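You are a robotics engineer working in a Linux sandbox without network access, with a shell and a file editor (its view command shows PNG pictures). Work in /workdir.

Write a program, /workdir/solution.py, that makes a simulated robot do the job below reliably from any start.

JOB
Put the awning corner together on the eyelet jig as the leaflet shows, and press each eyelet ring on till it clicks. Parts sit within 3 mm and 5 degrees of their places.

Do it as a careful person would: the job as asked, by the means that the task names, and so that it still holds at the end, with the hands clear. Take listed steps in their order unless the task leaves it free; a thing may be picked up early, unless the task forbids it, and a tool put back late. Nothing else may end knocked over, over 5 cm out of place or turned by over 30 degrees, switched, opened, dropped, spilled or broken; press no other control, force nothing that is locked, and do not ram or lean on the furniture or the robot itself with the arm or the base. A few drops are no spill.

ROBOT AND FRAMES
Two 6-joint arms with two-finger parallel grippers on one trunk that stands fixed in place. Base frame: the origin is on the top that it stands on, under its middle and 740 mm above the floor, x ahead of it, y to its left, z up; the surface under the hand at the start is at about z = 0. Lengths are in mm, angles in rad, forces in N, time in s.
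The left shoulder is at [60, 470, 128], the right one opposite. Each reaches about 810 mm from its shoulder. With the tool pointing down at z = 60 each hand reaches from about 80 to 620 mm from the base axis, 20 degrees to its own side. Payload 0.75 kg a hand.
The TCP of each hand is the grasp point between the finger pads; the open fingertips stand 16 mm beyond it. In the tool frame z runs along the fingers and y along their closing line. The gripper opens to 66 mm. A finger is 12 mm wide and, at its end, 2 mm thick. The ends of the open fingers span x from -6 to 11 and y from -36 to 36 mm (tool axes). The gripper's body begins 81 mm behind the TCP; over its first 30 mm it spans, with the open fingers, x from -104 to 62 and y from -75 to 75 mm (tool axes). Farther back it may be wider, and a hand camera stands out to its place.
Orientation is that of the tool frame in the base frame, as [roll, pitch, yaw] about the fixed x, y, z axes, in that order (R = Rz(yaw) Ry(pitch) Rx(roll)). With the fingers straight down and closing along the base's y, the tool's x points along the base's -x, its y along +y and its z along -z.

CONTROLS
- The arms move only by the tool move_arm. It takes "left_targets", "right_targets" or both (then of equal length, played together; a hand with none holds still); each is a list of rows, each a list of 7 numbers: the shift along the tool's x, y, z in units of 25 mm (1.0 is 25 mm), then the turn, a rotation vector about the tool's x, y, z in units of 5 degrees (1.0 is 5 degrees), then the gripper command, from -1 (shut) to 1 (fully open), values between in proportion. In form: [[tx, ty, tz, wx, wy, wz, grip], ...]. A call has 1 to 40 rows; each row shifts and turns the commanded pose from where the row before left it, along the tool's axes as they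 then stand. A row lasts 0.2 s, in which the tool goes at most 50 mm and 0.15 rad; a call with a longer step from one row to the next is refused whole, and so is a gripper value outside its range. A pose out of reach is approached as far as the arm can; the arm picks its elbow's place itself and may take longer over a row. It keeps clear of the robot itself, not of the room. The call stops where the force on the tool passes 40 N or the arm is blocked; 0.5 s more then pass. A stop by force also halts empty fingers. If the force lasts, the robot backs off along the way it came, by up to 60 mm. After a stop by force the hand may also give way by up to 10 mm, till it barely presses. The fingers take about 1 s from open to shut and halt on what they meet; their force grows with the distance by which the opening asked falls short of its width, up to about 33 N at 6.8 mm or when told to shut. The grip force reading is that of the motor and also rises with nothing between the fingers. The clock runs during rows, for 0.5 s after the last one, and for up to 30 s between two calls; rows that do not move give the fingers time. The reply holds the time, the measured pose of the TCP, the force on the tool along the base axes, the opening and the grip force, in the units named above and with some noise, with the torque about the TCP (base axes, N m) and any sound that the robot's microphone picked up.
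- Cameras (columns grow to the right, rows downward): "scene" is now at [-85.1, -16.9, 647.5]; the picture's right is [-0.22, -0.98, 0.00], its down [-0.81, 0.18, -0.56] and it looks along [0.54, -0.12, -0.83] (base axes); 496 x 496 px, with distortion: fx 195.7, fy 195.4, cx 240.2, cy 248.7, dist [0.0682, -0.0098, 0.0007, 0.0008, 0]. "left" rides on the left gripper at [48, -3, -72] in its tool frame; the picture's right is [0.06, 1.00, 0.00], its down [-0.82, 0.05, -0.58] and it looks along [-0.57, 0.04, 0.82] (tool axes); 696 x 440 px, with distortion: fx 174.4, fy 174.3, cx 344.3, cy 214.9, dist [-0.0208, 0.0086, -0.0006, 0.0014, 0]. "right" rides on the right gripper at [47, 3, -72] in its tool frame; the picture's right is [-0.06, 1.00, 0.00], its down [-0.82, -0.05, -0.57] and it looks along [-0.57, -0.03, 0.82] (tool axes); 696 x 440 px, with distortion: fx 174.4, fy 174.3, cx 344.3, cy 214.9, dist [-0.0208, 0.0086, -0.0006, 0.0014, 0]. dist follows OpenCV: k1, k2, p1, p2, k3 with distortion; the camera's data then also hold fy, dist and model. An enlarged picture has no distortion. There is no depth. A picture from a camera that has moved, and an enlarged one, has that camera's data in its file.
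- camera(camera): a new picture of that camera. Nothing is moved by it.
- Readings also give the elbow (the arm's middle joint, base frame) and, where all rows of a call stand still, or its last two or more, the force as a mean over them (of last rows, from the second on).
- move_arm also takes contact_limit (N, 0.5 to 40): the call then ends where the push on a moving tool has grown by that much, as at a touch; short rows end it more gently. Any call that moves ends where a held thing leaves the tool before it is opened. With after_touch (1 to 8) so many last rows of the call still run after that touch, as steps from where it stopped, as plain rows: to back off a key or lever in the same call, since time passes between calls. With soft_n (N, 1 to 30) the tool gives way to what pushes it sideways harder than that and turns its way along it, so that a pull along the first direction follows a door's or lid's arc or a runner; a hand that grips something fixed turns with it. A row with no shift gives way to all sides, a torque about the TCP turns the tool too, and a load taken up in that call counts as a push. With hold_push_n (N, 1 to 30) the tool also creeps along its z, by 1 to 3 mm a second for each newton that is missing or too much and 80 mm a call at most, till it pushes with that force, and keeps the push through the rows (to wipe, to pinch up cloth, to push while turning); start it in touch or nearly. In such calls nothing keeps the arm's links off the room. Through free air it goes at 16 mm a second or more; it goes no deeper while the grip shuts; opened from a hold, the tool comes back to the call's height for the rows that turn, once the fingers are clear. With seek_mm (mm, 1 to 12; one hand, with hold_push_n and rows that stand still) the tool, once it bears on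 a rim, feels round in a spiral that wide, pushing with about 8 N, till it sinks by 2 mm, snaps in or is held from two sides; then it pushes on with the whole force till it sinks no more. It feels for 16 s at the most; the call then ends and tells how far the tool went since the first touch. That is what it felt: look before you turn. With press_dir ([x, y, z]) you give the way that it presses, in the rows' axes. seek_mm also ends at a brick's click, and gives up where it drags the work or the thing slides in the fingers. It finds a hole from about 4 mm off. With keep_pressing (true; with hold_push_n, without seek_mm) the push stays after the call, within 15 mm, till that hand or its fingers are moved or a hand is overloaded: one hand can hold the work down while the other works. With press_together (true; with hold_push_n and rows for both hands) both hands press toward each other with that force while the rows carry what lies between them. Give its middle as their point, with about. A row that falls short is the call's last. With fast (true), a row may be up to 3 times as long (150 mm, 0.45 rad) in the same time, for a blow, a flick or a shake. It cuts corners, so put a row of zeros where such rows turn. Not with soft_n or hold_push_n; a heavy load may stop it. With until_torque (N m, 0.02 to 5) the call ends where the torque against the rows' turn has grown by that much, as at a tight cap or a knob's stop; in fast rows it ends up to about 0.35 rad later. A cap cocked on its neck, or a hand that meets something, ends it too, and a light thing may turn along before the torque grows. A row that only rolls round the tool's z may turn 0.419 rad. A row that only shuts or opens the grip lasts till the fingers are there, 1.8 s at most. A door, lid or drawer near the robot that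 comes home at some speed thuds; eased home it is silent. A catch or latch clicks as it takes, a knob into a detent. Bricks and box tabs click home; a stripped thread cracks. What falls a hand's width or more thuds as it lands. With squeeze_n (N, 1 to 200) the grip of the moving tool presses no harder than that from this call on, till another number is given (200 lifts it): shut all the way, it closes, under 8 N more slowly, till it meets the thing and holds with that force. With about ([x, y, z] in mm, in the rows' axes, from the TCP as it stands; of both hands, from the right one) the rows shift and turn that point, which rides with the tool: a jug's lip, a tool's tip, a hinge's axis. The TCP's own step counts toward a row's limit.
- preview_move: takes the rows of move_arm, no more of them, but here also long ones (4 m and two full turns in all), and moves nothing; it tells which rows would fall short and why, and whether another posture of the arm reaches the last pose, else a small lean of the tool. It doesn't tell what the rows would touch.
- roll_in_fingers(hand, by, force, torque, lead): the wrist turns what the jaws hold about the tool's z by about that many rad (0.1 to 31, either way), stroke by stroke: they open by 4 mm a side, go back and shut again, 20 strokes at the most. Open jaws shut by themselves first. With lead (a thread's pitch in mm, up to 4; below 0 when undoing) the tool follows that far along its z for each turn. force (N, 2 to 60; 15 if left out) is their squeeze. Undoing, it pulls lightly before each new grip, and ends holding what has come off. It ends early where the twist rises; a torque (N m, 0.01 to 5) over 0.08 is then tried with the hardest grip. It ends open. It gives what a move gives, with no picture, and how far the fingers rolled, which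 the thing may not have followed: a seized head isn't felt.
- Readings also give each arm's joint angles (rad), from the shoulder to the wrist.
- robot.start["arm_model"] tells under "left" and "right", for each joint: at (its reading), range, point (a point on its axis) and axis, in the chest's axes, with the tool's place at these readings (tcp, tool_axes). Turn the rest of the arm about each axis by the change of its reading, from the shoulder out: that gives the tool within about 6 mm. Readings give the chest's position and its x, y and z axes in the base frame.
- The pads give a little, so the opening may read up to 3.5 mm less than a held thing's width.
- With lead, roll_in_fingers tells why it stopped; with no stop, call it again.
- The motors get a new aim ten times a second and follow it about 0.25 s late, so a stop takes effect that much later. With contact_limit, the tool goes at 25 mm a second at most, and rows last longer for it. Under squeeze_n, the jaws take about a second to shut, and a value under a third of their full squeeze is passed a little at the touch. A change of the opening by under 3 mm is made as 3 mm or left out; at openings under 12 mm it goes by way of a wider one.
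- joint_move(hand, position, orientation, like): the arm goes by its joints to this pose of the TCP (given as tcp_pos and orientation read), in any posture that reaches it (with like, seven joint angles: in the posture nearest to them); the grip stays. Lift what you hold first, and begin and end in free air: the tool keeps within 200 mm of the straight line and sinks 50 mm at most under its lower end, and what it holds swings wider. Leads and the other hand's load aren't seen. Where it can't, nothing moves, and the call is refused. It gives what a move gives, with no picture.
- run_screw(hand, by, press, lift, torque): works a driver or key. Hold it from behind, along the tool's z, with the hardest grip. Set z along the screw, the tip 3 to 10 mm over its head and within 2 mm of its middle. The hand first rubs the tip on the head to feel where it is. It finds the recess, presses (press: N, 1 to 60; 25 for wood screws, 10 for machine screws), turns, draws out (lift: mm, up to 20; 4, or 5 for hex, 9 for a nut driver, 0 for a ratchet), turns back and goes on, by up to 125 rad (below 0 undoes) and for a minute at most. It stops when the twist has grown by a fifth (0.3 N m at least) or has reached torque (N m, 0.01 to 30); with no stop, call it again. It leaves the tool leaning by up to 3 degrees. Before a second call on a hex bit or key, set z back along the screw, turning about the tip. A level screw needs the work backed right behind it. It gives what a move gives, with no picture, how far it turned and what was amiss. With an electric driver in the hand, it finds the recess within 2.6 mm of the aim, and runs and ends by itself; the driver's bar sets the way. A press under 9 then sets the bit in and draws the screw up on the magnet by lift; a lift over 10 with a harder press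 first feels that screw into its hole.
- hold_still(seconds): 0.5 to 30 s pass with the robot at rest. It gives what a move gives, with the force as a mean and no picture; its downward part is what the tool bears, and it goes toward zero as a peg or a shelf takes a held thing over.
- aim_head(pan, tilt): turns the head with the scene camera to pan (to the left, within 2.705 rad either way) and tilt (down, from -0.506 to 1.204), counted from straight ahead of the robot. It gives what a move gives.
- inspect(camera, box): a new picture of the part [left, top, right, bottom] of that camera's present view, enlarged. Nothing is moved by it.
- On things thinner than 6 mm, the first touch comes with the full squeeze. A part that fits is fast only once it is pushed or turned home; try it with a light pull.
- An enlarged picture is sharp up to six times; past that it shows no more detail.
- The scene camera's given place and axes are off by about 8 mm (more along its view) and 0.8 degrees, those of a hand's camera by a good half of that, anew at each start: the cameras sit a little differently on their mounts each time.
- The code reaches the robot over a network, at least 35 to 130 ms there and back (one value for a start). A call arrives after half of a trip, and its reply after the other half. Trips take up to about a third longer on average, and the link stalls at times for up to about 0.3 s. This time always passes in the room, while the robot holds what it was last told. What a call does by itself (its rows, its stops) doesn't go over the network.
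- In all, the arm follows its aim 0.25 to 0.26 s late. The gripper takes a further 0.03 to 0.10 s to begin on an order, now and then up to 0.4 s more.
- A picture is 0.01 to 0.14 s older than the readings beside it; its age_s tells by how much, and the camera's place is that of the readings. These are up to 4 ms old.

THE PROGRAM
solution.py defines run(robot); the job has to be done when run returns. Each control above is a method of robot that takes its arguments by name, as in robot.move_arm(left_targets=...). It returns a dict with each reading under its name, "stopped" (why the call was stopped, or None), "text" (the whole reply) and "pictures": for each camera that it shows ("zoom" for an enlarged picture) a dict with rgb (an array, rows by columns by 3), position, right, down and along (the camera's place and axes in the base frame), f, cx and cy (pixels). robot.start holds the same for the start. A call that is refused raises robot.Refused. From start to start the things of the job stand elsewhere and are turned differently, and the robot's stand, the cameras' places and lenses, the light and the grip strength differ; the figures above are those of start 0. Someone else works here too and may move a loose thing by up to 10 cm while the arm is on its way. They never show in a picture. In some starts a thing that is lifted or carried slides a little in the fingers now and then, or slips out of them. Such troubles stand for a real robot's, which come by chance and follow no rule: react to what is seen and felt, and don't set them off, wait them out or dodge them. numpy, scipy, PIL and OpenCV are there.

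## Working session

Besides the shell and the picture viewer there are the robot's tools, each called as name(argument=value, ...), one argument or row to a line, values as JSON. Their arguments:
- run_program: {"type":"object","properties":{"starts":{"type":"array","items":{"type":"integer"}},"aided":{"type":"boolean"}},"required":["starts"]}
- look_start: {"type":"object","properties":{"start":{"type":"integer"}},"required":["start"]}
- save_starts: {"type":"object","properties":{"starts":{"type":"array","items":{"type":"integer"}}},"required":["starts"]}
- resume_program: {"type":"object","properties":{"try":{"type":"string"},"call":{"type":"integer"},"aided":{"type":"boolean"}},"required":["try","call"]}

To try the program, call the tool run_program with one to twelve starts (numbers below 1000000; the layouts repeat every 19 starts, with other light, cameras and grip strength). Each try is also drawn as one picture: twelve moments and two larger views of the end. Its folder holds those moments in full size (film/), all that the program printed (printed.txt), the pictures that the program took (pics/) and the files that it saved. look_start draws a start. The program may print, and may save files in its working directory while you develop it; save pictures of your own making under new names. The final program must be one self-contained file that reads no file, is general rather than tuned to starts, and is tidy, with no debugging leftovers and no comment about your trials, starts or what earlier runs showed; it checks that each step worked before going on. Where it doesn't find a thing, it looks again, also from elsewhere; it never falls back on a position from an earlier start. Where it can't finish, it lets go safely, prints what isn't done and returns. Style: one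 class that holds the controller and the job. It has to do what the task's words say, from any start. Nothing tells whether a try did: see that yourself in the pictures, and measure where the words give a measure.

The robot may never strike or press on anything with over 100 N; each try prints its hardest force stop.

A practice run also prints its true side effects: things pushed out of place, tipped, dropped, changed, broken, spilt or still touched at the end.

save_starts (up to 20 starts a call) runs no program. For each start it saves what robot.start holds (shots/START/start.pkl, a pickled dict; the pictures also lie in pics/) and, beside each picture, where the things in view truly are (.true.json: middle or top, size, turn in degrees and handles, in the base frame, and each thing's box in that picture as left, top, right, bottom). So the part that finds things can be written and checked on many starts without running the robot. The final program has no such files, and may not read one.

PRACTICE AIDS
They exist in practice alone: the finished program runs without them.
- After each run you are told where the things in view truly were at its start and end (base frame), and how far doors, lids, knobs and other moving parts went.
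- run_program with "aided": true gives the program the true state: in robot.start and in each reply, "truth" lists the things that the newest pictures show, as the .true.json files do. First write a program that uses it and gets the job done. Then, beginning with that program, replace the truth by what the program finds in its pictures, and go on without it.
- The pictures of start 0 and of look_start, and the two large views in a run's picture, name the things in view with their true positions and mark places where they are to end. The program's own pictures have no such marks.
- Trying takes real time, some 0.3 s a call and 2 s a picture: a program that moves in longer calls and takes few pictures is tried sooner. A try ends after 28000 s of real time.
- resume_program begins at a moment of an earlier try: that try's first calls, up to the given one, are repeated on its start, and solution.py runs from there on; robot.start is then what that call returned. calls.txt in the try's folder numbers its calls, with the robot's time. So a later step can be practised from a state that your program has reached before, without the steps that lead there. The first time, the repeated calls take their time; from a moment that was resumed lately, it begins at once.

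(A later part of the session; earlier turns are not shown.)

```bash
cd /workdir; sed -n 860,1400p dev/core.py
```

```text
            thing = Record(kind=kind, pose=level([*spot[:2], 0]))
            if self.sight_part(arm, thing, 75, anywhere=True) and not self.note_seated(thing):
                self.add_loose(thing)
            if len(self.known(kind)) >= self.missing(kind):
                return
        self.survey_closely()

    # ---------------------------------------------------------------- planning

    def missing(self, kind):
        return NEEDED[kind] - len(self.placed[kind])

    def known(self, kind):
        return [thing for thing in self.loose if thing.kind == kind]

    def seat(self, kind, index=0):
        return self.jig @ pose(POSTS[index] + [0, 0, SEAT[kind]])

    def over_jig(self, point):
        return box_distance(apply(inv(self.jig), point), *BOARD) < 10

    def room_at(self, points, without=None):
        """How far points are from the jig and from the loose parts, where these are in the way."""
        local = apply(inv(self.jig), points)
        room = norm(local[..., None, :2] - POSTS[:, :2], axis=-1).min(-1) - RIM
        room = np.where(local[..., 2] < BOARD_TOP, box_distance(local, *BOARD), room)
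        for thing in self.loose:
            if thing is not without:
                local = apply(inv(thing.pose), points)
                room = np.minimum(room, corner_distance(local, HALF_WIDTH[thing.kind])
                                  if thing.kind in HALF_WIDTH else norm(local[..., :2], axis=-1) - RIM)
        return room

    def crowding(self, hand):
        """The cost of the hand's body coming near the pole or the leaflet."""
        body = apply(hand, HAND_BODY)
        room = norm(body[:, :2] - POLE, axis=1) - POLE_RADIUS
        if self.leaflet:
            face = self.leaflet.foot + LEAFLET_LEAN * body[:, 2]
            room = np.minimum(room, np.max([face - body[:, 0], self.leaflet.low - body[:, 1],
                                            body[:, 1] - self.leaflet.high], 0))
        return max(0, 45 - room.min()) ** 2 / 50

    def awkwardness(self, arm, hand, thing=None):
        """The cost of a hand's pose: a twisted or stretched arm, want of room, and failures there."""
        if not (self.reaches(arm, hand) and self.reaches(arm, raised(hand, 35))):
            return np.inf
        _, roll, stretch = self.posture(arm, hand)
        cost = roll ** 2 + (max(0, stretch - 530) / 25) ** 2 + self.crowding(hand)
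        cost += 8 * sum(other is arm and norm(failed[:3, 3] - hand[:3, 3]) < 25
                        and norm(failed[:3, :3] - hand[:3, :3]) < .6 for other, failed in self.failed)
        if thing is None:
            return cost + self.crowding(raised(hand, 30) @ pose([-32, 0, 0]))
        half = OPENING[thing.kind] / 2 + 5
        tips = apply(hand, [[x, side * half, 0] for x in (-7, 9) for side in (1, -1)])
        return cost + max(0, 20 - self.room_at(tips, thing).min()) ** 2 / 12

    def round_grasp(self, arm, kind, place, lean, thing=None):
        """The cost of the best grasp of a barrel or ring, and the hand's pose in its frame."""
        outward = self.posture(arm, place @ pose(axes=DOWN))[0] - yaw_of(place)
        grasps = [level((0, 0, TIP_HEIGHT[kind] + 3), yaw) @ leaning(lean) @ pose([0, 0, 3 - 5 * np.tan(lean)])
                  for yaw in outward + np.radians(np.arange(0, 360, 12))]
        costs = [self.awkwardness(arm, place @ grasp, thing) for grasp in grasps]
        return min(costs) + 10 * lean, grasps[np.argmin(costs)]

    def free_spot(self, arms, without=None):
        """A free place on the table that these hands reach."""
        spots = np.array([[x, y, 0] for x in range(90, 420, 12) for y in range(-300, 301, 12)], float)
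        room = np.minimum(self.room_at(spots, without), norm(spots[:, :2] - POLE, axis=1) - 95)
        far = np.max([norm(spots[:, :2] - arm.points[0, :2], axis=1) for arm in arms], 0)
        return level(spots[np.argmin(np.maximum(far, 450) - 6 * np.minimum(room, 52))])

    def plan_round(self, kind):
        """Which hand takes which barrel or ring how, and to which post; a post of None means a handover."""
        things = self.known(kind)[:self.missing(kind)]
        posts = [index for index in range(3) if index not in self.placed[kind]]
        ways = list(product(self.arms, LEANS))
        picks = [[self.round_grasp(arm, kind, thing.pose, lean, thing) for arm, lean in ways] for thing in things]
        puts = {index: [self.round_grasp(arm, kind, self.seat(kind, index), lean)[0] for arm, lean in ways]
                for index in posts}

        def route(thing, pick, index):
            length = norm(thing.pose[:2, 3] - self.seat(kind, index)[:2, 3]) / 100
            return min((Record(cost=cost + length + extra, arm=arm, thing=thing, grasp=grasp, lean=lean, index=post)
                        for (arm, lean), (cost, grasp), put in zip(ways, pick, puts[index])
                        for extra, post in ((put, index), (45, None))), key=lambda step: step.cost)

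        plans = [[route(*step) for step in zip(things, picks, order)] for order in permutations(posts, len(things))]
        plan = min(plans, key=lambda steps: sum(min(step.cost, 1000) for step in steps))
        step = min(plan, key=lambda step: step.cost + 3 * step.arm.parked - 500 * self.over_jig(step.thing.pose[:3, 3]))
        if step.cost == np.inf:
            raise RuntimeError(f'a {kind} is out of reach')
        return step

    def plan_sheet(self, thing):
        """The hand, and its pose in the sheet's frame, that serve both to take it and to lay it."""
        options = []
        for arm, leg, flip, lean in product(self.arms, (0, -np.pi / 2), (0, np.pi), np.radians(range(-24, 25, 8))):
            grasp = level((0, 0, 0), leg) @ level((SHEET_GRIP, 0, TIP_HEIGHT[thing.kind]), flip) @ leaning(lean)
            lay = self.seat(thing.kind) @ grasp
            cost = self.awkwardness(arm, thing.pose @ grasp, thing) + self.awkwardness(arm, lay)
            options.append((cost + 25 * abs(lean) + 3 * flip, arm, grasp))
        cost, arm, grasp = min(options, key=lambda option: option[0])
        if cost == np.inf:
            raise RuntimeError(f'the {thing.kind} is out of reach')
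        return arm, grasp

    # ---------------------------------------------------------------- taking parts

    def locate(self, view, kind, guess, span, rises, tilts, model=None):
        """The best fit of a part near a guess, starting from each of some tilts about its middle."""
        sheet, model, step = kind in HALF_WIDTH, model or self.edges_of(kind), np.clip(span / 16, 1, 2.5)
        middle = pose([33, -33, 0] if sheet else [0, 0, 0])
        if sheet:
            view = self.tinted(view, guess)
        best = None
        for tilt in tilts:
            start = guess @ middle @ twist([0, 0, 0, *tilt, 0]) @ inv(middle)
            start = self.search(view, model, start, span, step, rises,
                                np.linspace(-1, 1, 7) * span / 400 if sheet and span > 5 else (0,))
            fit = self.fit(view, model, start, [3, 3, 4, .07, .07, .03 if sheet else 1e-4],
                           (2 * step if sheet else 1.5 * step, 1.5 * step, step, 1, .7, .7))
            fit.share *= fit.count >= 26
            best = fit if best is None or fit.share > best.share else best
            if best.share > .8:
                break
        return best

    def sight_part(self, arm, thing, span, anywhere=False):
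        """Finds a loose part near where it is expected, and notes its pose; tells whether it is there."""
        sheet = thing.kind in HALF_WIDTH
        extent = rectangle(-28, 138, -138, 28) if sheet else rectangle(-RIM, RIM, -RIM, RIM)
        extent = extent + np.sign(extent) * (span + 4)
        view = self.look(arm, apply(thing.pose, [[*corner, z] for corner in extent for z in (0, 15)]))
        for index in () if sheet else self.placed[thing.kind]:
            self.mask(view, apply(inv(view.pose) @ self.seat(thing.kind, index), circle((0, 0), RIM + 6, 4, ANY)[:, :3]))
        rises = np.arange(0, 50, 6) if anywhere else np.linspace(-.4, .4, 5) * span
        angles = np.arange(8) * np.pi / 4
        tilts = [(0, 0)] + [*np.c_[np.cos(angles), np.sin(angles)] * (.15 if sheet else .3)] * (span > 10)
        fit = self.locate(view, thing.kind, thing.pose, span, rises, tilts)
        if thing.kind == 'ring' and fit.share < .8 and self.over_jig(thing.pose[:3, 3]):
            fit = self.locate(view, thing.kind, thing.pose, span, rises, tilts, self.ring_outline)
        seen = fit.share > (.5 if span < 6 else .6)
        if seen:
            thing.pose = fit.pose if tilt_of(fit.pose) > .04 else level(fit.pose[:3, 3], yaw_of(fit.pose))
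        return seen

    def place_of(self, thing):
        """The index of the place in which a part sits, or None."""
        points = POSTS if thing.kind in HALF_WIDTH else POSTS[:1]
        for index in range(NEEDED[thing.kind]):
            off = apply(thing.pose, points) - apply(self.seat(thing.kind, index), points)
            if norm(off[:, :2], axis=1).max() < 4 and np.abs(off[:, 2]).max() < (6 if thing.kind == 'ring' else 4.5):
                return index
        return None

    def note_seated(self, thing):
        """Counts a barrel or sheet as placed if it sits in its place."""
        index = self.place_of(thing)
        if index is None or thing.kind == 'ring':
            return False
        self.note_placed(thing, index)
        return True

    def note_placed(self, thing, index):
        self.placed[thing.kind].add(index)
        self.loose = [other for other in self.loose if other is not thing]

    def approach(self, arm, thing, grasp):
        """Looks at a part from ever nearer; tells whether the planned grasp still suits it."""
        planned = thing.pose
        self.take_turn(arm)
        self.tried = [(arm, planned @ grasp)]
        arm.grip = 2 * OPENING[thing.kind] / FULL_GAP - 1
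        self.travel(arm, self.within_reach(arm, raised(planned @ grasp, 70)), 85)
        if self.sight_part(arm, thing, 36):
            change = twist_of(inv(planned) @ thing.pose)
            if self.note_seated(thing) or norm(change[:3]) > 18 or norm(change[3:]) > .12:
                return False
            self.move(arm, thing.pose @ pose([0, 0, 28]) @ grasp, rest=2)
            if self.sight_part(arm, thing, 8):
                return not self.note_seated(thing)
        self.not_found.append(planned[:2, 3])
        raise RuntimeError(f'the {thing.kind} is not where it was')

    def take(self, arm, thing, grasp):
        """Picks a part up; grasp is the hand's pose in the part's frame."""
        kind, goal, over = thing.kind, thing.pose @ grasp, thing.pose @ pose([0, 0, 16]) @ grasp
        goal = raised(goal, max(0, -goal[2, 3]))
        self.move(arm, over, pace=12)
        self.settle(arm, over, across=1.8, height=3)
        short = self.descend(arm, goal, 6)
        if abs(short) > 1.1:
            self.descend(arm, goal, 6, beyond=np.clip(short, -2, 2))
        held = inv(self.true_pose(arm)) @ thing.pose
        if inv(held)[2, 3] > {'barrel': 11, 'ring': 5.5}.get(kind, 1.5):
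            raise RuntimeError(f'the fingers do not get down beside the {kind}')
        self.set_fingers(arm, 0, squeeze_n=SQUEEZE[kind])
        held = inv(self.true_pose(arm)) @ thing.pose
        held[1, 3] = inv(grasp)[1, 3]
        arm.held = Record(kind=kind, pose=held, source=thing.pose)
        self.loose = [other for other in self.loose if other is not thing]
        self.check_hold(arm)
        self.rise(arm, 20, pace=10)
        self.check_hold(arm)

    def holds(self, arm):
        return -4.5 < self.gap(arm) - WIDTH[arm.held.kind] < 2.5

    def check_hold(self, arm):
        if not self.holds(arm):
            raise RuntimeError(f'the {arm.held.kind} is not in the fingers')

    def release(self, arm):
        kind, arm.held = arm.held.kind, None
        self.set_fingers(arm, OPENING[kind])
        self.rise(arm, 32)

    def sight_held(self, arm, also=np.zeros((0, 3))):
        """Measures how the part sits in the fingers; returns the picture with the part masked out."""
        self.check_hold(arm)
        kind = arm.held.kind
        sheet = kind in HALF_WIDTH
        shape = np.c_[corner_shape(HALF_WIDTH[kind]), np.zeros(6)] if sheet else circle((0, 0), RIM + 1.5, 0, ANY)[:, :3]
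        view = self.look(arm, np.vstack([apply(self.true_pose(arm) @ arm.held.pose, shape * 1.2), also]))
        hand = self.true_pose(arm, view.joints)
        tilts = [(0, 0), (.07, 0), (-.07, 0), (0, .07), (0, -.07)]
        fit = self.locate(view, kind, hand @ arm.held.pose, 5, np.arange(-6, 5, 2), tilts)
        if fit.share < .5:
            raise RuntimeError(f'the {kind} has shifted in the fingers')
        arm.held.pose = inv(hand) @ fit.pose
        for height in (0, RING_HEIGHT if kind == 'ring' else FLANGE):
            self.mask(view, apply(inv(view.pose) @ fit.pose, shape + [0, 0, height]))
        return view

    def carry(self, arm, place):
        """Brings the held part to a pose, passing above the posts."""
        hand = place @ inv(arm.held.pose)
        self.travel(arm, hand, hand[2, 3] - place[2, 3] + TUBE_TOP + 14, pace=24)
        self.check_hold(arm)

    def set_down(self, arm, place):
        self.carry(arm, raised(place, 18))
        self.descend(arm, place @ inv(arm.held.pose), 5, beyond=1)
        self.loose.insert(0, Record(kind=arm.held.kind, pose=place))
        self.release(arm)

    # ---------------------------------------------------------------- fitting parts

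    def thread(self, arm, seat):
        """Lowers the held part a little way over its posts, circling so that it finds them."""
        entry = raised(seat @ inv(arm.held.pose), ENTRY[arm.held.kind])
        self.move(arm, raised(entry, 14), raised(entry, 4.5), pace=10, rest=2)
        self.settle(arm, raised(entry, 4.5), height=2)
        here = self.true_pose(arm)
        path = self.path(arm, [raised(here, entry[2, 3] - here[2, 3])], 3)
        start, jacobian = path[-1], self.forward(arm, path[-1] + arm.error[:6])[1]
        yielding = jacobian[2] / STIFFNESS
        up = (np.linalg.solve(jacobian, np.eye(6)[2]) + yielding / (jacobian[2] @ yielding)) / 2
        for step, depth in enumerate(np.linspace(0, THREADING, 19)[1:]):
            aside = .5 * depth * np.array([np.cos(step * np.pi / 3), np.sin(step * np.pi / 3), 0])
            path.append(start - depth * up + np.r_[0, 0, 0, np.linalg.solve(jacobian[[0, 1, 5], 3:], aside)])
        self.follow(arm, path + [start - THREADING * up], rest=2)
        self.check_hold(arm)

    def above_seat(self, arm, seat):
        """How far the held part's highest hole is above its seat."""
        holes = POSTS if arm.held.kind in HALF_WIDTH else POSTS[:1]
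        return apply(inv(seat) @ self.true_pose(arm) @ arm.held.pose, holes)[:, 2].max()

    def sight_post(self, view, kind, index):
        """Where a part's seat on a post is, in a picture."""
        shift = POSTS[index] + [0, 0, PIN_TOP]

        def model(eye):
            edges = self.post_edges(index, eye + shift)
            edges[:, :3] -= shift
            return edges

        guess = self.search(view, model, self.jig @ pose(shift), 5, .8)
        fit = self.fit(view, model, guess, [3, 3, .8, .003, .003, 1e-4], (1.2, 1, .7, .7))
        if fit.share < .5:
            raise RuntimeError('a post is not to be seen')
        return apply(fit.pose, [0, 0, SEAT[kind] - PIN_TOP])

    def aim_round(self, arm, index, lean):
        """Sees the held part and its post in one picture; returns the pose that seats the part."""
        kind, seat = arm.held.kind, self.seat(arm.held.kind, index)
        planned = seat @ self.round_grasp(arm, kind, seat, lean)[1]
        self.tried = [(arm, planned)]

        def upright(place):
            return level(place, yaw_of(planned @ arm.held.pose))

        hand = raised(upright(seat[:3, 3]), ENTRY[kind] + 20) @ inv(arm.held.pose)
        aside = pose(-np.r_[hand[:2, 0], 0] * (32 - 60 * np.sin(lean))) @ hand
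        if not self.reaches(arm, aside):
            aside = raised(hand, 4) @ twist([-36, 0, 0, 0, -.15, 0])
        self.carry(arm, aside @ arm.held.pose)
        view = self.sight_held(arm, apply(seat, np.c_[rectangle(-28, 28, -28, 28), np.full(4, 6)]))
        return upright(self.sight_post(view, kind, index))

    def press(self, arm, forces):
        """Pushes straight down, ever harder, till a click is heard; then eases off."""
        clicks = self.clicks
        for force in forces:
            joints = self.joints(arm)
            sag, play = self.hang(arm, joints)
            push = self.forward(arm, joints + arm.error[:6])[1][2] * -force / STIFFNESS
            goal = joints + sag + push + np.clip(push, -play, play)
            clicked = self.clicks > clicks
            if not self.send(arm, np.linspace(arm.command, goal, 4)[1:], rest=2) or clicked:
                break
            if self.reading[arm.name + '_contact_force'][2] > 35:
                break
        self.send(arm, np.linspace(arm.command, self.joints(arm) + sag, 5)[1:], rest=1)

    def press_from_above(self, arm, ring, index):
        """Presses a ring that lies on its barrel home with both fingertips."""
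        clicks, hand = self.clicks, self.true_pose(arm)
        lowest = apply(hand, [np.clip(-50 * hand[2, 0], -5, 5), 0, 0])
        top = pose(apply(ring.pose, [0, 0, RING_HEIGHT]) - lowest) @ hand
        self.set_fingers(arm, 32)
        self.move(arm, raised(top, 5), pace=10, rest=2)
        self.settle(arm, raised(top, 5), height=2)
        self.descend(arm, top, 3, beyond=3)
        self.press(arm, range(16, 38, 4))
        self.rise(arm, 30)
        if self.clicks == clicks:
            raise RuntimeError('the ring does not click')
        self.note_placed(ring, index)

    def place_round(self, kind):
        step = self.plan_round(kind)
        arm, thing, index = step.arm, step.thing, step.index
        if not self.approach(arm, thing, step.grasp):
            return
        if self.place_of(thing) is not None:
            return self.press_from_above(arm, thing, self.place_of(thing))
        self.take(arm, thing, step.grasp)
        if index is None:
            spot = self.free_spot(self.arms)
            hand = spot @ self.round_grasp(arm, kind, spot, step.lean, thing)[1]
            return self.set_down(arm, level(spot[:3, 3], yaw_of(hand @ arm.held.pose)))
        clicks = self.clicks
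        for miss in PECKS:
            seat = self.aim_round(arm, index, step.lean)
            self.thread(arm, pose([*miss, 0]) @ seat)
            self.press(arm, [10])
            if self.above_seat(arm, seat) < ENTRY[kind] - 3.5:
                break
        else:
            raise RuntimeError(f'the {kind} does not go onto its post')
        if kind == 'ring' and self.clicks == clicks:
            self.press(arm, range(16, 32, 4))
        self.release(arm)
        thing.pose = seat
        if not self.sight_part(arm, thing, 5) or self.place_of(thing) != index:
            self.lost.append(seat[:3, 3])
            if kind == 'barrel' or self.clicks == clicks:
                raise RuntimeError(f'the {kind} does not sit on its post')
        if kind == 'ring' and self.clicks == clicks:
            return self.press_from_above(arm, thing, index)
        self.note_placed(thing, index)

    def place_sheet(self, kind):
        thing = self.known(kind)[0]
        arm, grasp = self.plan_sheet(thing)
        seat = self.seat(kind)
        if not self.over_jig(apply(thing.pose, MIDDLE)):
            self.take_turn(arm)
            arm.grip = 1.
            self.travel(arm, raised(seat @ grasp, 34), 85)
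            jig = self.sight_jig(arm)
            seat = self.seat(kind) if jig is None else jig @ pose([0, 0, SEAT[kind]])
        if not self.approach(arm, thing, grasp):
            return
        self.take(arm, thing, grasp)
        self.tried = [(arm, seat @ grasp)]
        for miss in PECKS:
            self.carry(arm, raised(seat, ENTRY[kind] + 18))
            self.sight_held(arm)
            self.thread(arm, pose([*miss, 0]) @ seat)
            self.sight_held(arm)
            if self.above_seat(arm, seat) < ENTRY[kind] - 2:
                break
        else:
            raise RuntimeError(f'the {kind} does not go over the barrels')
        if kind == 'canvas':
            self.descend(arm, seat @ inv(arm.held.pose), 3, beyond=1)
        self.release(arm)
        thing.pose = seat
        if not (self.sight_part(arm, thing, 5) and self.note_seated(thing)):
            raise RuntimeError(f'the {kind} does not lie flat')

    # ---------------------------------------------------------------- the job

    def let_go(self, arm):
        """Puts back what the hand holds, or notes where it was lost."""
        if arm.held and self.holds(arm):
            place = arm.held.source
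            if arm.held.kind not in HALF_WIDTH and self.over_jig(place[:3, 3]):
                place = level(self.free_spot([arm])[:3, 3], yaw_of(self.true_pose(arm) @ arm.held.pose))
            self.set_down(arm, place)
        elif arm.held:
            self.lost.append(self.true_pose(arm)[:3, 3])
            self.release(arm)

    def advance(self):
        """Does the next thing that the job needs."""
        if self.jig is None:
            self.survey_closely()
            if self.jig is None:
                raise RuntimeError('the jig is not to be seen')
        for arm in self.arms:
            if not arm.calibrated:
                self.calibrate_arm(arm)
                if all(arm.calibrated for arm in self.arms):
                    self.leaflet = None
                    self.survey()
                return
        kind = next(kind for kind in NEEDED if self.missing(kind))
        if len(self.known(kind)) < self.missing(kind):
            self.hunt(kind)
        if self.known(kind):
            (self.place_sheet if kind in HALF_WIDTH else self.place_round)(kind)
        elif self.missing(kind):
            raise RuntimeError(f'no {kind} in sight')

    def work(self, upset=True):
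        setbacks = 0
        for _ in range(70):
            if setbacks > MOST_SETBACKS or not any(map(self.missing, NEEDED)):
                break
            try:
                if upset:
                    for arm in self.arms:
                        self.let_go(arm)
                    self.survey()
                upset, self.tried = False, []
                self.advance()
            except (RuntimeError, self.robot.Refused) as setback:
                print(f'Setback: {setback}.')
                self.failed += self.tried
                setbacks, upset = setbacks + 1, True

    def run(self):
        for arm in self.arms:
            self.anchor(arm)
        self.work()
        self.finish()

    def finish(self):
        for arm in self.arms:
            try:
                self.let_go(arm)
                self.park(arm)
            except (RuntimeError, self.robot.Refused) as setback:
                print(f'The {arm.name} hand could not clear away: {setback}.')
        undone = [f'{self.missing(kind)} {kind}' for kind in NEEDED if self.missing(kind)]
        print('Not fitted: ' + ', '.join(undone) + '.' if undone else 'The awning corner is together.')


def run(robot):
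    AwningCorner(robot).run()
```

```bash
cd /workdir; cat dev/dbg.py dev/mk.py dev/ed.py dev/st.py dev/t2.py; ls runs | tail -30; ls dev
```

```text
import pickle, traceback, sys, zlib, base64, time as _time
np.set_printoptions(precision=2, suppress=True, linewidth=220)
_B = AwningCorner
_print = print
def print(*a):
    if AwningCorner.me: AwningCorner.me.p('PRINT', *a)
    _print(f'[{AwningCorner.me.n}]', *a)
class AwningCorner(_B):
    n = 0; nf = 0; log = []; fits = []; out = []; me = None; kind = None; states = {}; verbose = 0; mute = 0
    def p(self, *a):
        self.out.append(f"[{self.n} t{self.reading['time_s']}] " + ' '.join(str(x) for x in a))
    def call(self, control, **k):
        self.n += 1
        r = _B.call(self, control, **k)
        self.log.append((self.n, control, k, {a: b for a, b in r.items() if a != 'pictures'}, [None if a.command is None else a.command.copy() for a in self.arms]))
        known = ('left_', 'right_', 'chest', 'head pan', 'time_s', 'left joints', 'right joints')
        extra = [l for l in r['text'].split('\n') if not l.startswith(known)]
        if extra and control not in ('inspect', 'camera'): self.p('   TEXT', control, extra, sys._getframe(2).f_code.co_name)
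        return r
    def state(self, arm):
        H = self.true_pose(arm)
        return f"{arm.name} at {H[:3,3]} tilt {np.degrees(H[:2,2])} F {self.reading[arm.name+'_contact_force']} gap {self.gap(arm)} {self.reading[arm.name+'_gripper_force']}"
    def settle(self, arm, goal, **k):
        n = self.n; a = goal[:3,3] - self.true_pose(arm)[:3,3]; _B.settle(self, arm, goal, **k); H = self.true_pose(arm)
        self.p('  settle', self.n - n, 'from', a, 'to', goal[:3,3] - H[:3,3], np.degrees(turn_of(goal @ inv(H))), 'bias', (arm.bias*1000).round())
    def record(self, view, model, guess, r, who):
        self.nf += 1
        self.p(f' fit{self.nf}', who, f'share {r.share:.2f} n {r.count}', 'at', r.pose[:3,3], 'tilt', np.degrees(r.pose[:2,2]), 'yaw', round(np.degrees(yaw_of(r.pose)),2), 'd', r.pose[:3,3]-guess[:3,3])
        im = view.rgb[..., ::-1].copy(); im[view.free == 0] = im[view.free == 0] * .7 + np.array([60, 0, 0])
        e, px, nn, sc = self.visible(view, model, r.pose)
        if len(e):
            off, st = self.nearest_edges(view, e, px, nn, max(2.5, .7*np.median(sc)))
            for q, o, s in zip(px, off, st):
                cv2.circle(im, tuple(np.round(q*16).astype(int).tolist()), 16, (0,220,0) if abs(o) < .35*max(2.5, .7*np.median(sc)) and s > .015 else (0,0,255), -1, cv2.LINE_AA, 4)
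        cv2.imwrite(f'fit{self.nf:03d}.jpg', im, [1, 90])
        self.fits.append(dict(n=self.n, nf=self.nf, who=who, jpg=cv2.imencode('.png', view.rgb)[1], f=view.f, centre=view.centre, pose=view.pose.copy(), free=cv2.imencode('.png', view.free)[1], guess=guess, fit=r.pose, share=r.share, placed={k: set(v) for k, v in self.placed.items()}, kind=self.kind, jig=self.jig, hand=self.true_pose(view.arm, view.joints)))
    def fit(self, view, model, guess, spread, *a, **k):
        r = _B.fit(self, view, model, guess, spread, *a, **k)
        if not self.mute: self.record(view, model, guess, r, sys._getframe(1).f_code.co_name)
        return r
    def locate(self, view, kind, guess, *a, **k):
        self.mute = 1; self.kind = kind
        try: r = _B.locate(self, view, kind, guess, *a, **k)
        finally: self.mute = 0
        self.record(self.tinted(view, guess) if kind in HALF_WIDTH else view, a[3] if len(a) > 3 else self.edges_of(kind), guess, r, sys._getframe(1).f_code.co_name + ':' + kind)
        return r
    def learn(self, view, fit):
        r = _B.learn(self, view, fit)
        if r is None: self.p('  learn REJECTED'); return r
        res = twist_of(inv(self.jig) @ r)
        self.p('  learn', 'res', res[:3], np.degrees(res[3:]), 'dq', np.degrees(view.arm.error[:6]).round(1), 'jig', self.jig[:2,3])
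        return r
    def calibrate_camera(self, arm):
        r = _B.calibrate_camera(self, arm); self.p('  mount', twist_of(arm.mount)[:3], np.degrees(twist_of(arm.mount)[3:])); return r
    def listing(self): return [(t.kind, t.pose[:3,3].round().tolist()) for t in self.loose]
    def survey(self, *a):
        _B.survey(self, *a); self.p('SURVEY', None if self.jig is None else self.jig[:2,3], self.leaflet and [int(x) for x in vars(self.leaflet).values()], self.listing())
    def survey_closely(self, *a):
        _B.survey_closely(self, *a); self.p('CLOSE SURVEY', self.listing())
    def hunt(self, kind):
        print('hunt', kind); _B.hunt(self, kind); self.p('HUNTED', self.listing())
    def approach(self, arm, thing, grasp):
        H = thing.pose @ grasp
        self.p('APPROACH', thing.kind, arm.name, thing.pose[:3,3], 'yaw', round(np.degrees(yaw_of(H @ pose(axes=DOWN)))), 'lean', np.degrees(H[:2,2]).round(), 'posture', np.array(self.posture(arm, H)), 'crowd', round(self.crowding(H),1))
        return _B.approach(self, arm, thing, grasp)
    def take(self, arm, thing, grasp):
        _B.take(self, arm, thing, grasp); self.p('  took', self.state(arm), 'tips in part', inv(arm.held.pose)[:3,3])
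    def sight_held(self, arm, *x):
        a = arm.held.pose.copy(); r = _B.sight_held(self, arm, *x); d = twist_of(inv(a) @ arm.held.pose)
        self.p('  held', inv(arm.held.pose)[:3,3], 'change', d[:3], np.degrees(d[3:])); return r
    def thread(self, arm, seat):
        _B.thread(self, arm, seat); self.p('LOWER', arm.held.kind, 'short', round(self.above_seat(arm, seat) - ENTRY[arm.held.kind] + THREADING,2), 'side', (self.true_pose(arm) @ arm.held.pose)[:2,3]-seat[:2,3], self.state(arm))
    def above_seat(self, arm, seat):
        r = _B.above_seat(self, arm, seat)
        if sys._getframe(1).f_code.co_name != 'thread': self.p('  above seat', round(r,1))
        return r
    def set_down(self, arm, place):
        print('set down', arm.held.kind, place[:3,3].round()); return _B.set_down(self, arm, place)
    def send(self, arm, commands, rest=0, **o):
        r = _B.send(self, arm, commands, rest, **o)
        if self.verbose: self.p('     press', self.state(arm))
        return r
    def checkpoint(self):
        st = {k: v for k, v in vars(self).items() if k != 'robot'}
        st['reading'] = {k: v for k, v in st['reading'].items() if k != 'pictures'}
        st = pickle.loads(pickle.dumps(st))
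        for v in [a.lens for a in st['arms']] + [st['scene']]:
            v.rgb = v.rgb * 0; v.image = None
        self.states[self.n] = zlib.compress(pickle.dumps(st)); self.p('CHECKPOINT', self.n)
    def advance(self):
        self.checkpoint(); return _B.advance(self)
    def press(self, arm, *a, **k):
        self.verbose = 1; r = _B.press(self, arm, *a, **k); self.verbose = 0; return r
    def press_from_above(self, *a):
        print('press from above'); return _B.press_from_above(self, *a)

def run(robot):
    t = _time.process_time()
    if 'STATE' in globals():
        j = AwningCorner.__new__(AwningCorner); vars(j).update(pickle.loads(zlib.decompress(base64.b64decode(STATE)))); j.robot = robot
    else:
        j = AwningCorner(robot)
    AwningCorner.me = j
    try:
        if 'experiment' in globals(): experiment(j)
        elif 'STATE' in globals(): j.work(False); j.finish()
        else: j.run()
    except Exception:
        j.p(traceback.format_exc()); print(traceback.format_exc()[-500:])
    print('cpu', round(_time.process_time()-t))
    open('trace.txt', 'w').write('\n'.join(j.out) + '\n')
    pickle.dump(j.states, open('states.pkl', 'wb'))
    pickle.dump((j.log, j.fits, {k: v for k, v in robot.start.items() if k != 'pictures'}), open('log.pkl', 'wb'))
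"""mk.py [RUN CALL [experiment.py]]: builds solution.py for tests"""
import sys,pickle,base64
s=open('dev/core.py').read()+open('dev/dbg.py').read()
if len(sys.argv)>2:
    s+='\nSTATE = %r\n'%base64.b64encode(pickle.load(open(sys.argv[1]+'/states.pkl','rb'))[int(sys.argv[2])])
for f in sys.argv[3:]: s+='\n'+open(f).read()
open('solution.py','w').write(s)
def edit(pairs, path='/workdir/dev/core.py'):
    s=open(path).read()
    for a,b in pairs:
        if isinstance(a,tuple):
            i=s.index(a[0]);j=s.index(a[1],i);s=s[:i]+b+s[j:]
        else:
            assert s.count(a)==1,(s.count(a),a);s=s.replace(a,b)
    open(path,'w').write(s);compile(s,path,'exec')
import sys,re,glob,collections,numpy as np
runs=[r for a in sys.argv[1:] for r in sorted(glob.glob(f'runs/{a}_*'))]
S=collections.defaultdict(list)
for r in runs:
    try: L=open(r+'/trace.txt').read().split('\n')
    except: continue
    out=[];nm=r[5:]
    for l in L:
        m=re.search(r'fit(\d+) (\S+) share (\S+) n (\d+)',l)
        if m: S[m.group(2)].append((float(m.group(3)),int(m.group(4)),nm,m.group(1)))
        m=re.search(r'APPROACH (\w)\w+ (\w).*lean \[(.*?)\]',l)
        if m: out.append(' '+m.group(1).upper()+m.group(2)+str(int(round(np.hypot(*map(float,m.group(3).split()))/10))))
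        m=re.search(r'LOWER \w+ short (\S+)',l)
        if m: out.append('(%.0f)'%float(m.group(1)))
        if 'heard' in l: out.append('!' if 'snap' in l else '['+re.search("heard: ([^']*)",l).group(1)+']')
        elif 'TEXT' in l: out.append('[T]')
        if 'from above' in l: out.append('ABOVE')
        if 'Setback' in l: out.append('[SB%s]'%l[1:].split()[0])
        if 'hunt' in l: out.append('HUNT')
        if 'set down' in l: out.append('SET')
        if 'REJECTED' in l: out.append('REJ')
        m=re.search(r'held \[.*change \[(.*?)\] \[(.*?)\]',l)
        if m:
            a=np.array(m.group(1).split(),float);b=np.array(m.group(2).split(),float)
            if np.abs(a).max()>2.5 or np.abs(b).max()>4: out.append('{%s %.0fmm %.0fd}'%(l[1:].split()[0],np.linalg.norm(a),np.linalg.norm(b)))
    print(nm,''.join(out)[:400])
for k,v in sorted(S.items()):
    v.sort();print(k,len(v),'median',v[len(v)//2][0],'min n',min(x[1] for x in v),'low',[(a,b,c,d) for a,b,c,d in v[:3]])
import sys,glob,json,pickle,time;sys.path.insert(0,'dev')
from core import *
np.set_printoptions(precision=0,suppress=True,linewidth=200)
runs=sorted(glob.glob('runs/01[01]_start*'),key=lambda r:int(r.split('start')[1])%19)
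for k,r in enumerate(runs):
    if len(sys.argv)>1 and str(k) not in sys.argv[1:]: continue
    L=pickle.load(open(r+'/log.pkl','rb'));J=AwningCorner(Record(start=L[0][2]))
    V=[J.view_of(x[2]['pictures']['zoom']) for x in L if x[0]=='inspect' and x[1]['camera']=='scene']
    J.loose=J.read_table(V)
    print('==',k,J.jig[:2,3].round(),J.leaflet and J.leaflet.foot,[(t.kind[0],*t.pose[:2,3].round().astype(int).tolist()) for t in J.loose])
    t0=time.time()
    def d(arm,H):
        w,ro,st=J.posture(arm,H)
        ok=J.joints_for(arm,H) is not None
        return f"(roll{np.degrees(ro):.0f} st{st:.0f} cr{J.crowding(H):.0f}{'' if ok else ' NOIK'})"
    for kind in NEEDED:
        n=0
        while J.missing(kind) and n<8:
            n+=1
            try:
                if kind in HALF_WIDTH:
                    th=J.known(kind)[0];arm,g=J.plan_sheet(th)
                    print('  ',kind,arm.name,'grip',g[:2,3],'lean',np.degrees(np.arccos(-g[2,2])).round(),'flip',int(abs(g[:2,0]@g[:2,3])>1 and g[:2,0]@g[:2,3]>0),d(arm,th.pose@g),d(arm,J.seat(kind)@g))
                    J.loose=[t for t in J.loose if t is not th];J.placed[kind].add(0)
                else:
                    s=J.plan_round(kind);H=s.thing.pose@s.grasp
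                    J.loose=[t for t in J.loose if t is not s.thing]
                    if s.index is None:
                        spot=J.free_spot(J.arms);J.loose.insert(0,Record(kind=kind,pose=spot));P=spot@J.round_grasp(s.arm,kind,spot,s.lean,s.thing)[1]
                    else:
                        J.placed[kind].add(s.index);seat=J.seat(kind,s.index);P=seat@J.round_grasp(s.arm,kind,seat,s.lean)[1]
                    print('  ',kind,s.arm.name,s.thing.pose[:2,3],'->',s.index if s.index is not None else 'HANDOVER %s'%spot[:2,3],'lean',round(np.degrees(s.lean)),'cost',round(s.cost),d(s.arm,H),d(s.arm,P))
                    for a in J.arms: a.parked=a is not s.arm
            except RuntimeError as e: print('   FAIL',kind,e);break
    print('   time',round(time.time()-t0,1))
013_start3
013_start5
014_start3
015_start3
015_start5
016_start1
016_start3
016_start5
017_start38
017_start40
017_start42
017_start44
017_start45
017_start46
017_start47
017_start48
018_start44
019_start38
020_start39
020_start41
020_start43
020_start44
020_start49
020_start50
020_start51
020_start52
020_start53
020_start54
020_start55
020_start56
a.png
an1.py
an10.py
an2.py
an3.py
an4.py
an5.py
an6.py
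an7.py
an8.py
an9.py
b.png
base.py
core.py
core_v1.py
core_v2.py
dbg.py
e1.py
e2.py
e3.py
e4.py
e5.py
e6.py
ed.py
geo.py
kin.py
m.png
m1.py
m2.py
m3.py
m4.py
m5.py
m6.py
m7.py
m8.py
m9.py
mk.py
mont.py
o0.png
o1.png
o1.py
o2.png
o2.py
o3.png
o4.png
o5.png
obs.pkl
off.py
p1.py
sheet.py
st.py
t1.py
t2.py
t3.py
t4.py
t5.py
t6.py
vis0.py
x1.py
x2.py
x3.py
```

```bash
cd /workdir; sed -n 1,200p runs/020_start52/trace.txt | cut -c1-260 | tail -60; python3 dev/t2.py 14; cat runs/020_start52/printed.txt | head -40
```

```text
[66 t100.6] APPROACH barrel left [  8.82 147.18   0.  ] yaw 177 lean [0. 0.] posture [ -1.74  -1.45 340.51] crowd 2.0
[68 t106.6]  fit19 sight_part:barrel share 1.00 n 100 at [  5.08 147.33  -0.37] tilt [0.04 0.35] yaw -0.0 d [-3.74  0.14 -0.37]
[70 t108.2]  fit20 sight_part:barrel share 1.00 n 100 at [  4.67 147.78  -0.49] tilt [0.17 0.41] yaw -0.0 d [-0.41  0.45 -0.12]
[71 t109.3]   settle 0 from [ 0.68 -0.45  0.35] to [ 0.68 -0.45  0.35] [-0.09  0.13  0.15] bias [-1.  1. -3.  2.  1. -1.]
[75 t115.2]   took left at [  5.04 149.13  23.07] tilt [-0.4   0.21] F [-0.3, -0.4, -2.9] gap 24.8 18.4 tips in part [ 0.61 -0.03  4.26]
[76 t117.2]    TEXT move_arm ["left hand out of reach, approached as far as the arm can: row 7 (row 7: the arm would meet the robot's body; short by 5.0 mm and 0.035 rad)"] send
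[76 t117.2] PRINT Setback: the left arm was stopped.
[76 t117.2] PRINT set down barrel [  5. 148.  -0.]
[77 t118.0]    TEXT move_arm ["left hand out of reach, approached as far as the arm can: row 1 (row 1: the arm would meet the robot's body; short by 25.0 mm and 0.035 rad)"] send
[77 t118.0] PRINT Setback: the left arm was stopped.
[77 t118.0] PRINT set down barrel [  5. 148.  -0.]
[78 t118.8]    TEXT move_arm ["left hand out of reach, approached as far as the arm can: row 1 (row 1: the arm would meet the robot's body; short by 27.0 mm and 0.052 rad)"] send
[78 t118.8] PRINT Setback: the left arm was stopped.
[78 t118.8] PRINT set down barrel [  5. 148.  -0.]
[79 t119.6]    TEXT move_arm ["left hand out of reach, approached as far as the arm can: row 1 (row 1: the arm would meet the robot's body; short by 25.0 mm and 0.052 rad)"] send
[79 t119.6] PRINT Setback: the left arm was stopped.
[79 t119.6] PRINT set down barrel [  5. 148.  -0.]
[80 t120.4]    TEXT move_arm ["left hand out of reach, approached as far as the arm can: row 1 (row 1: the arm would meet the robot's body; short by 27.0 mm and 0.052 rad)"] send
[80 t120.4] PRINT Setback: the left arm was stopped.
[80 t120.4] PRINT set down barrel [  5. 148.  -0.]
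[81 t121.2]    TEXT move_arm ["left hand out of reach, approached as far as the arm can: row 1 (row 1: the arm would meet the robot's body; short by 27.0 mm and 0.052 rad)"] send
[81 t121.2] PRINT Setback: the left arm was stopped.
[81 t121.2] PRINT set down barrel [  5. 148.  -0.]
[82 t122.0]    TEXT move_arm ["left hand out of reach, approached as far as the arm can: row 1 (row 1: the arm would meet the robot's body; short by 27.0 mm and 0.052 rad)"] send
[82 t122.0] PRINT Setback: the left arm was stopped.
[82 t122.0] PRINT set down barrel [  5. 148.  -0.]
[83 t122.8]    TEXT move_arm ["left hand out of reach, approached as far as the arm can: row 1 (row 1: the arm would meet the robot's body; short by 26.0 mm and 0.052 rad)"] send
[83 t122.8] PRINT Setback: the left arm was stopped.
[83 t122.8] PRINT set down barrel [  5. 148.  -0.]
[84 t123.5]    TEXT move_arm ["left hand out of reach, approached as far as the arm can: row 1 (row 1: the arm would meet the robot's body; short by 26.0 mm and 0.052 rad)"] send
[84 t123.5] PRINT Setback: the left arm was stopped.
[84 t123.5] PRINT set down barrel [  5. 148.  -0.]
[85 t124.3]    TEXT move_arm ["left hand out of reach, approached as far as the arm can: row 1 (row 1: the arm would meet the robot's body; short by 28.0 mm and 0.052 rad)"] send
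[85 t124.3] PRINT Setback: the left arm was stopped.
[85 t124.3] PRINT set down barrel [  5. 148.  -0.]
[86 t125.1]    TEXT move_arm ["left hand out of reach, approached as far as the arm can: row 1 (row 1: the arm would meet the robot's body; short by 27.0 mm and 0.052 rad)"] send
[86 t125.1] PRINT Setback: the left arm was stopped.
[86 t125.1] PRINT set down barrel [  5. 148.  -0.]
[87 t125.9]    TEXT move_arm ["left hand out of reach, approached as far as the arm can: row 1 (row 1: the arm would meet the robot's body; short by 27.0 mm and 0.052 rad)"] send
[87 t125.9] PRINT Setback: the left arm was stopped.
[87 t125.9] PRINT set down barrel [  5. 148.  -0.]
[88 t126.7]    TEXT move_arm ["left hand out of reach, approached as far as the arm can: row 1 (row 1: the arm would meet the robot's body; short by 28.0 mm and 0.052 rad)"] send
[88 t126.7] PRINT Setback: the left arm was stopped.
[88 t126.7] PRINT set down barrel [  5. 148.  -0.]
[89 t127.5]    TEXT move_arm ["left hand out of reach, approached as far as the arm can: row 1 (row 1: the arm would meet the robot's body; short by 27.0 mm and 0.052 rad)"] send
[89 t127.5] PRINT Setback: the left arm was stopped.
[89 t127.5] PRINT set down barrel [  5. 148.  -0.]
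[90 t128.3]    TEXT move_arm ["left hand out of reach, approached as far as the arm can: row 1 (row 1: the arm would meet the robot's body; short by 27.0 mm and 0.052 rad)"] send
[90 t128.3] PRINT Setback: the left arm was stopped.
[90 t128.3] PRINT set down barrel [  5. 148.  -0.]
[91 t129.1]    TEXT move_arm ["left hand out of reach, approached as far as the arm can: row 1 (row 1: the arm would meet the robot's body; short by 27.0 mm and 0.052 rad)"] send
[91 t129.1] PRINT Setback: the left arm was stopped.
[91 t129.1] PRINT set down barrel [  5. 148.  -0.]
[92 t129.8]    TEXT move_arm ["left hand out of reach, approached as far as the arm can: row 1 (row 1: the arm would meet the robot's body; short by 27.0 mm and 0.052 rad)"] send
[92 t129.8] PRINT Setback: the left arm was stopped.
[92 t129.8] PRINT set down barrel [  5. 148.  -0.]
[93 t130.6]    TEXT move_arm ["left hand out of reach, approached as far as the arm can: row 1 (row 1: the arm would meet the robot's body; short by 26.0 mm and 0.052 rad)"] send
[93 t130.6] PRINT The left hand could not clear away: the left arm was stopped.
[93 t130.6] PRINT Not fitted: 1 barrel, 1 canvas, 1 leather, 3 ring.
[93 t130.6] PRINT cpu 9
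== 14 [168.  52.] 424.0 [('c', 247, 381), ('l', 184, -343), ('r', 313, -190), ('r', 370, -50), ('r', 341, 117), ('b', 9, 149), ('b', 144, 137), ('b', 263, 125)]
   barrel left [144. 137.] -> 0 lean 0 cost 1 (roll0 st359 cr0) (roll0 st451 cr0)
   barrel left [263. 125.] -> 1 lean 0 cost 1 (roll-23 st414 cr0) (roll0 st490 cr0)
   barrel left [  9. 149.] -> 2 lean 0 cost 7 (roll-83 st338 cr1) (roll0 st555 cr0)
   canvas left grip [41.  0.] lean 0.0 flip 0 (roll5 st269 cr0) (roll70 st459 cr0)
   leather right grip [41.  0.] lean 0.0 flip 0 (roll-8 st241 cr0) (roll-74 st557 cr0)
   ring left [341. 117.] -> 1 lean 0 cost 3 (roll-35 st463 cr1) (roll0 st491 cr0)
   ring right [ 313. -190.] -> 2 lean 0 cost 2 (roll12 st391 cr0) (roll-0 st448 cr0)
   ring right [370. -50.] -> 0 lean 0 cost 15 (roll119 st528 cr8) (roll-0 st552 cr0)
   time 0.5
[76] Setback: the left arm was stopped.
[76] set down barrel [  5. 148.  -0.]
[77] Setback: the left arm was stopped.
[77] set down barrel [  5. 148.  -0.]
[78] Setback: the left arm was stopped.
[78] set down barrel [  5. 148.  -0.]
[79] Setback: the left arm was stopped.
[79] set down barrel [  5. 148.  -0.]
[80] Setback: the left arm was stopped.
[80] set down barrel [  5. 148.  -0.]
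[81] Setback: the left arm was stopped.
[81] set down barrel [  5. 148.  -0.]
[82] Setback: the left arm was stopped.
[82] set down barrel [  5. 148.  -0.]
[83] Setback: the left arm was stopped.
[83] set down barrel [  5. 148.  -0.]
[84] Setback: the left arm was stopped.
[84] set down barrel [  5. 148.  -0.]
[85] Setback: the left arm was stopped.
[85] set down barrel [  5. 148.  -0.]
[86] Setback: the left arm was stopped.
[86] set down barrel [  5. 148.  -0.]
[87] Setback: the left arm was stopped.
[87] set down barrel [  5. 148.  -0.]
[88] Setback: the left arm was stopped.
[88] set down barrel [  5. 148.  -0.]
[89] Setback: the left arm was stopped.
[89] set down barrel [  5. 148.  -0.]
[90] Setback: the left arm was stopped.
[90] set down barrel [  5. 148.  -0.]
[91] Setback: the left arm was stopped.
[91] set down barrel [  5. 148.  -0.]
[92] Setback: the left arm was stopped.
[92] set down barrel [  5. 148.  -0.]
[93] The left hand could not clear away: the left arm was stopped.
[93] Not fitted: 1 barrel, 1 canvas, 1 leather, 3 ring.
[93] cpu 9
```

look_start(
  start=52,
)

```text
time_s: 0.0
left_tcp_pos: [313.7, 477.7, 253.3]
left_orientation: [3.138, -0.019, 3.135]
left_contact_force: [-0.1, 0.6, -1.1]
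left_torque: [0.01, 0.0, 0.01]
left_finger_gap: 65.9
left_gripper_force: 0.1
left_joint angles: [-0.028, -0.333, 0.0, 1.831, -0.003, 1.663, -0.037]
left_elbow: [18.1, 468.9, 431.0]
right_tcp_pos: [394.8, -469.0, 202.4]
right_orientation: [-3.141, -0.018, -3.134]
right_contact_force: [-0.3, -0.7, -0.7]
right_torque: [-0.05, -0.02, 0.06]
right_finger_gap: 65.9
right_gripper_force: 0.1
right_joint angles: [0.003, -0.065, 0.0, 1.733, -0.002, 1.492, -0.005]
right_elbow: [100.0, -470.0, 431.1]
chest position: [0.2, 0.1, 128.0]
chest axes: [[1.0, 0.0, 0.0], [0.0, 1.0, 0.0], [0.0, 0.0, 1.0]]
head pan, tilt: [-0.052, 1.087]
pictures: runs/021_start52/pics/000_scene.png, runs/021_start52/pics/000_right.png, runs/021_start52/pics/000_left.png
```

View /workdir/runs/021_start52/pics/000_scene.png

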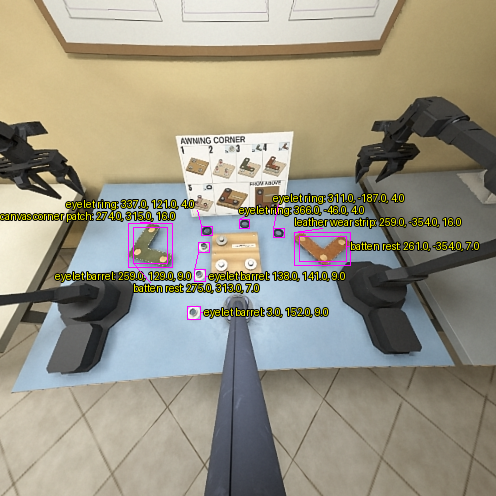

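```bash
cd /workdir; ls runs/020_start52 runs/020_start52/film; ls runs/020_start39/pics | tail -50 | tr '\n' ' '
```

```text
runs/020_start52:
calls.txt
film
film.png
fit001.jpg
fit002.jpg
fit003.jpg
fit004.jpg
fit005.jpg
fit006.jpg
fit007.jpg
fit008.jpg
fit009.jpg
fit010.jpg
fit011.jpg
fit012.jpg
fit013.jpg
fit014.jpg
fit015.jpg
fit016.jpg
fit017.jpg
fit018.jpg
fit019.jpg
fit020.jpg
log.pkl
pics
printed.txt
solution.py
states.pkl
trace.txt

runs/020_start52/film:
00_0s.png
01_6s.png
02_19s.png
03_36s.png
04_51s.png
05_64s.png
06_70s.png
07_81s.png
08_94s.png
09_107s.png
10_119s.png
11_131s.png
123_zoom.json 123_zoom.png 128_zoom.json 128_zoom.png 133_zoom.json 133_zoom.png 137_zoom.json 137_zoom.png 139_zoom.json 139_zoom.png 142_zoom.json 142_zoom.png 150_zoom.json 150_zoom.png 155_zoom.json 155_zoom.png 160_zoom.json 160_zoom.png 162_zoom.json 162_zoom.png 164_zoom.json 164_zoom.png 172_zoom.json 172_zoom.png 188_zoom.json 188_zoom.png 190_zoom.json 190_zoom.png 192_zoom.json 192_zoom.png 200_zoom.json 200_zoom.png 219_zoom.json 219_zoom.png 223_zoom.json 223_zoom.png 225_zoom.json 225_zoom.png 239_zoom.json 239_zoom.png 240_zoom.json 240_zoom.png 242_zoom.json 242_zoom.png 244_zoom.json 244_zoom.png 253_zoom.json 253_zoom.png 266_zoom.json 266_zoom.png 
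```

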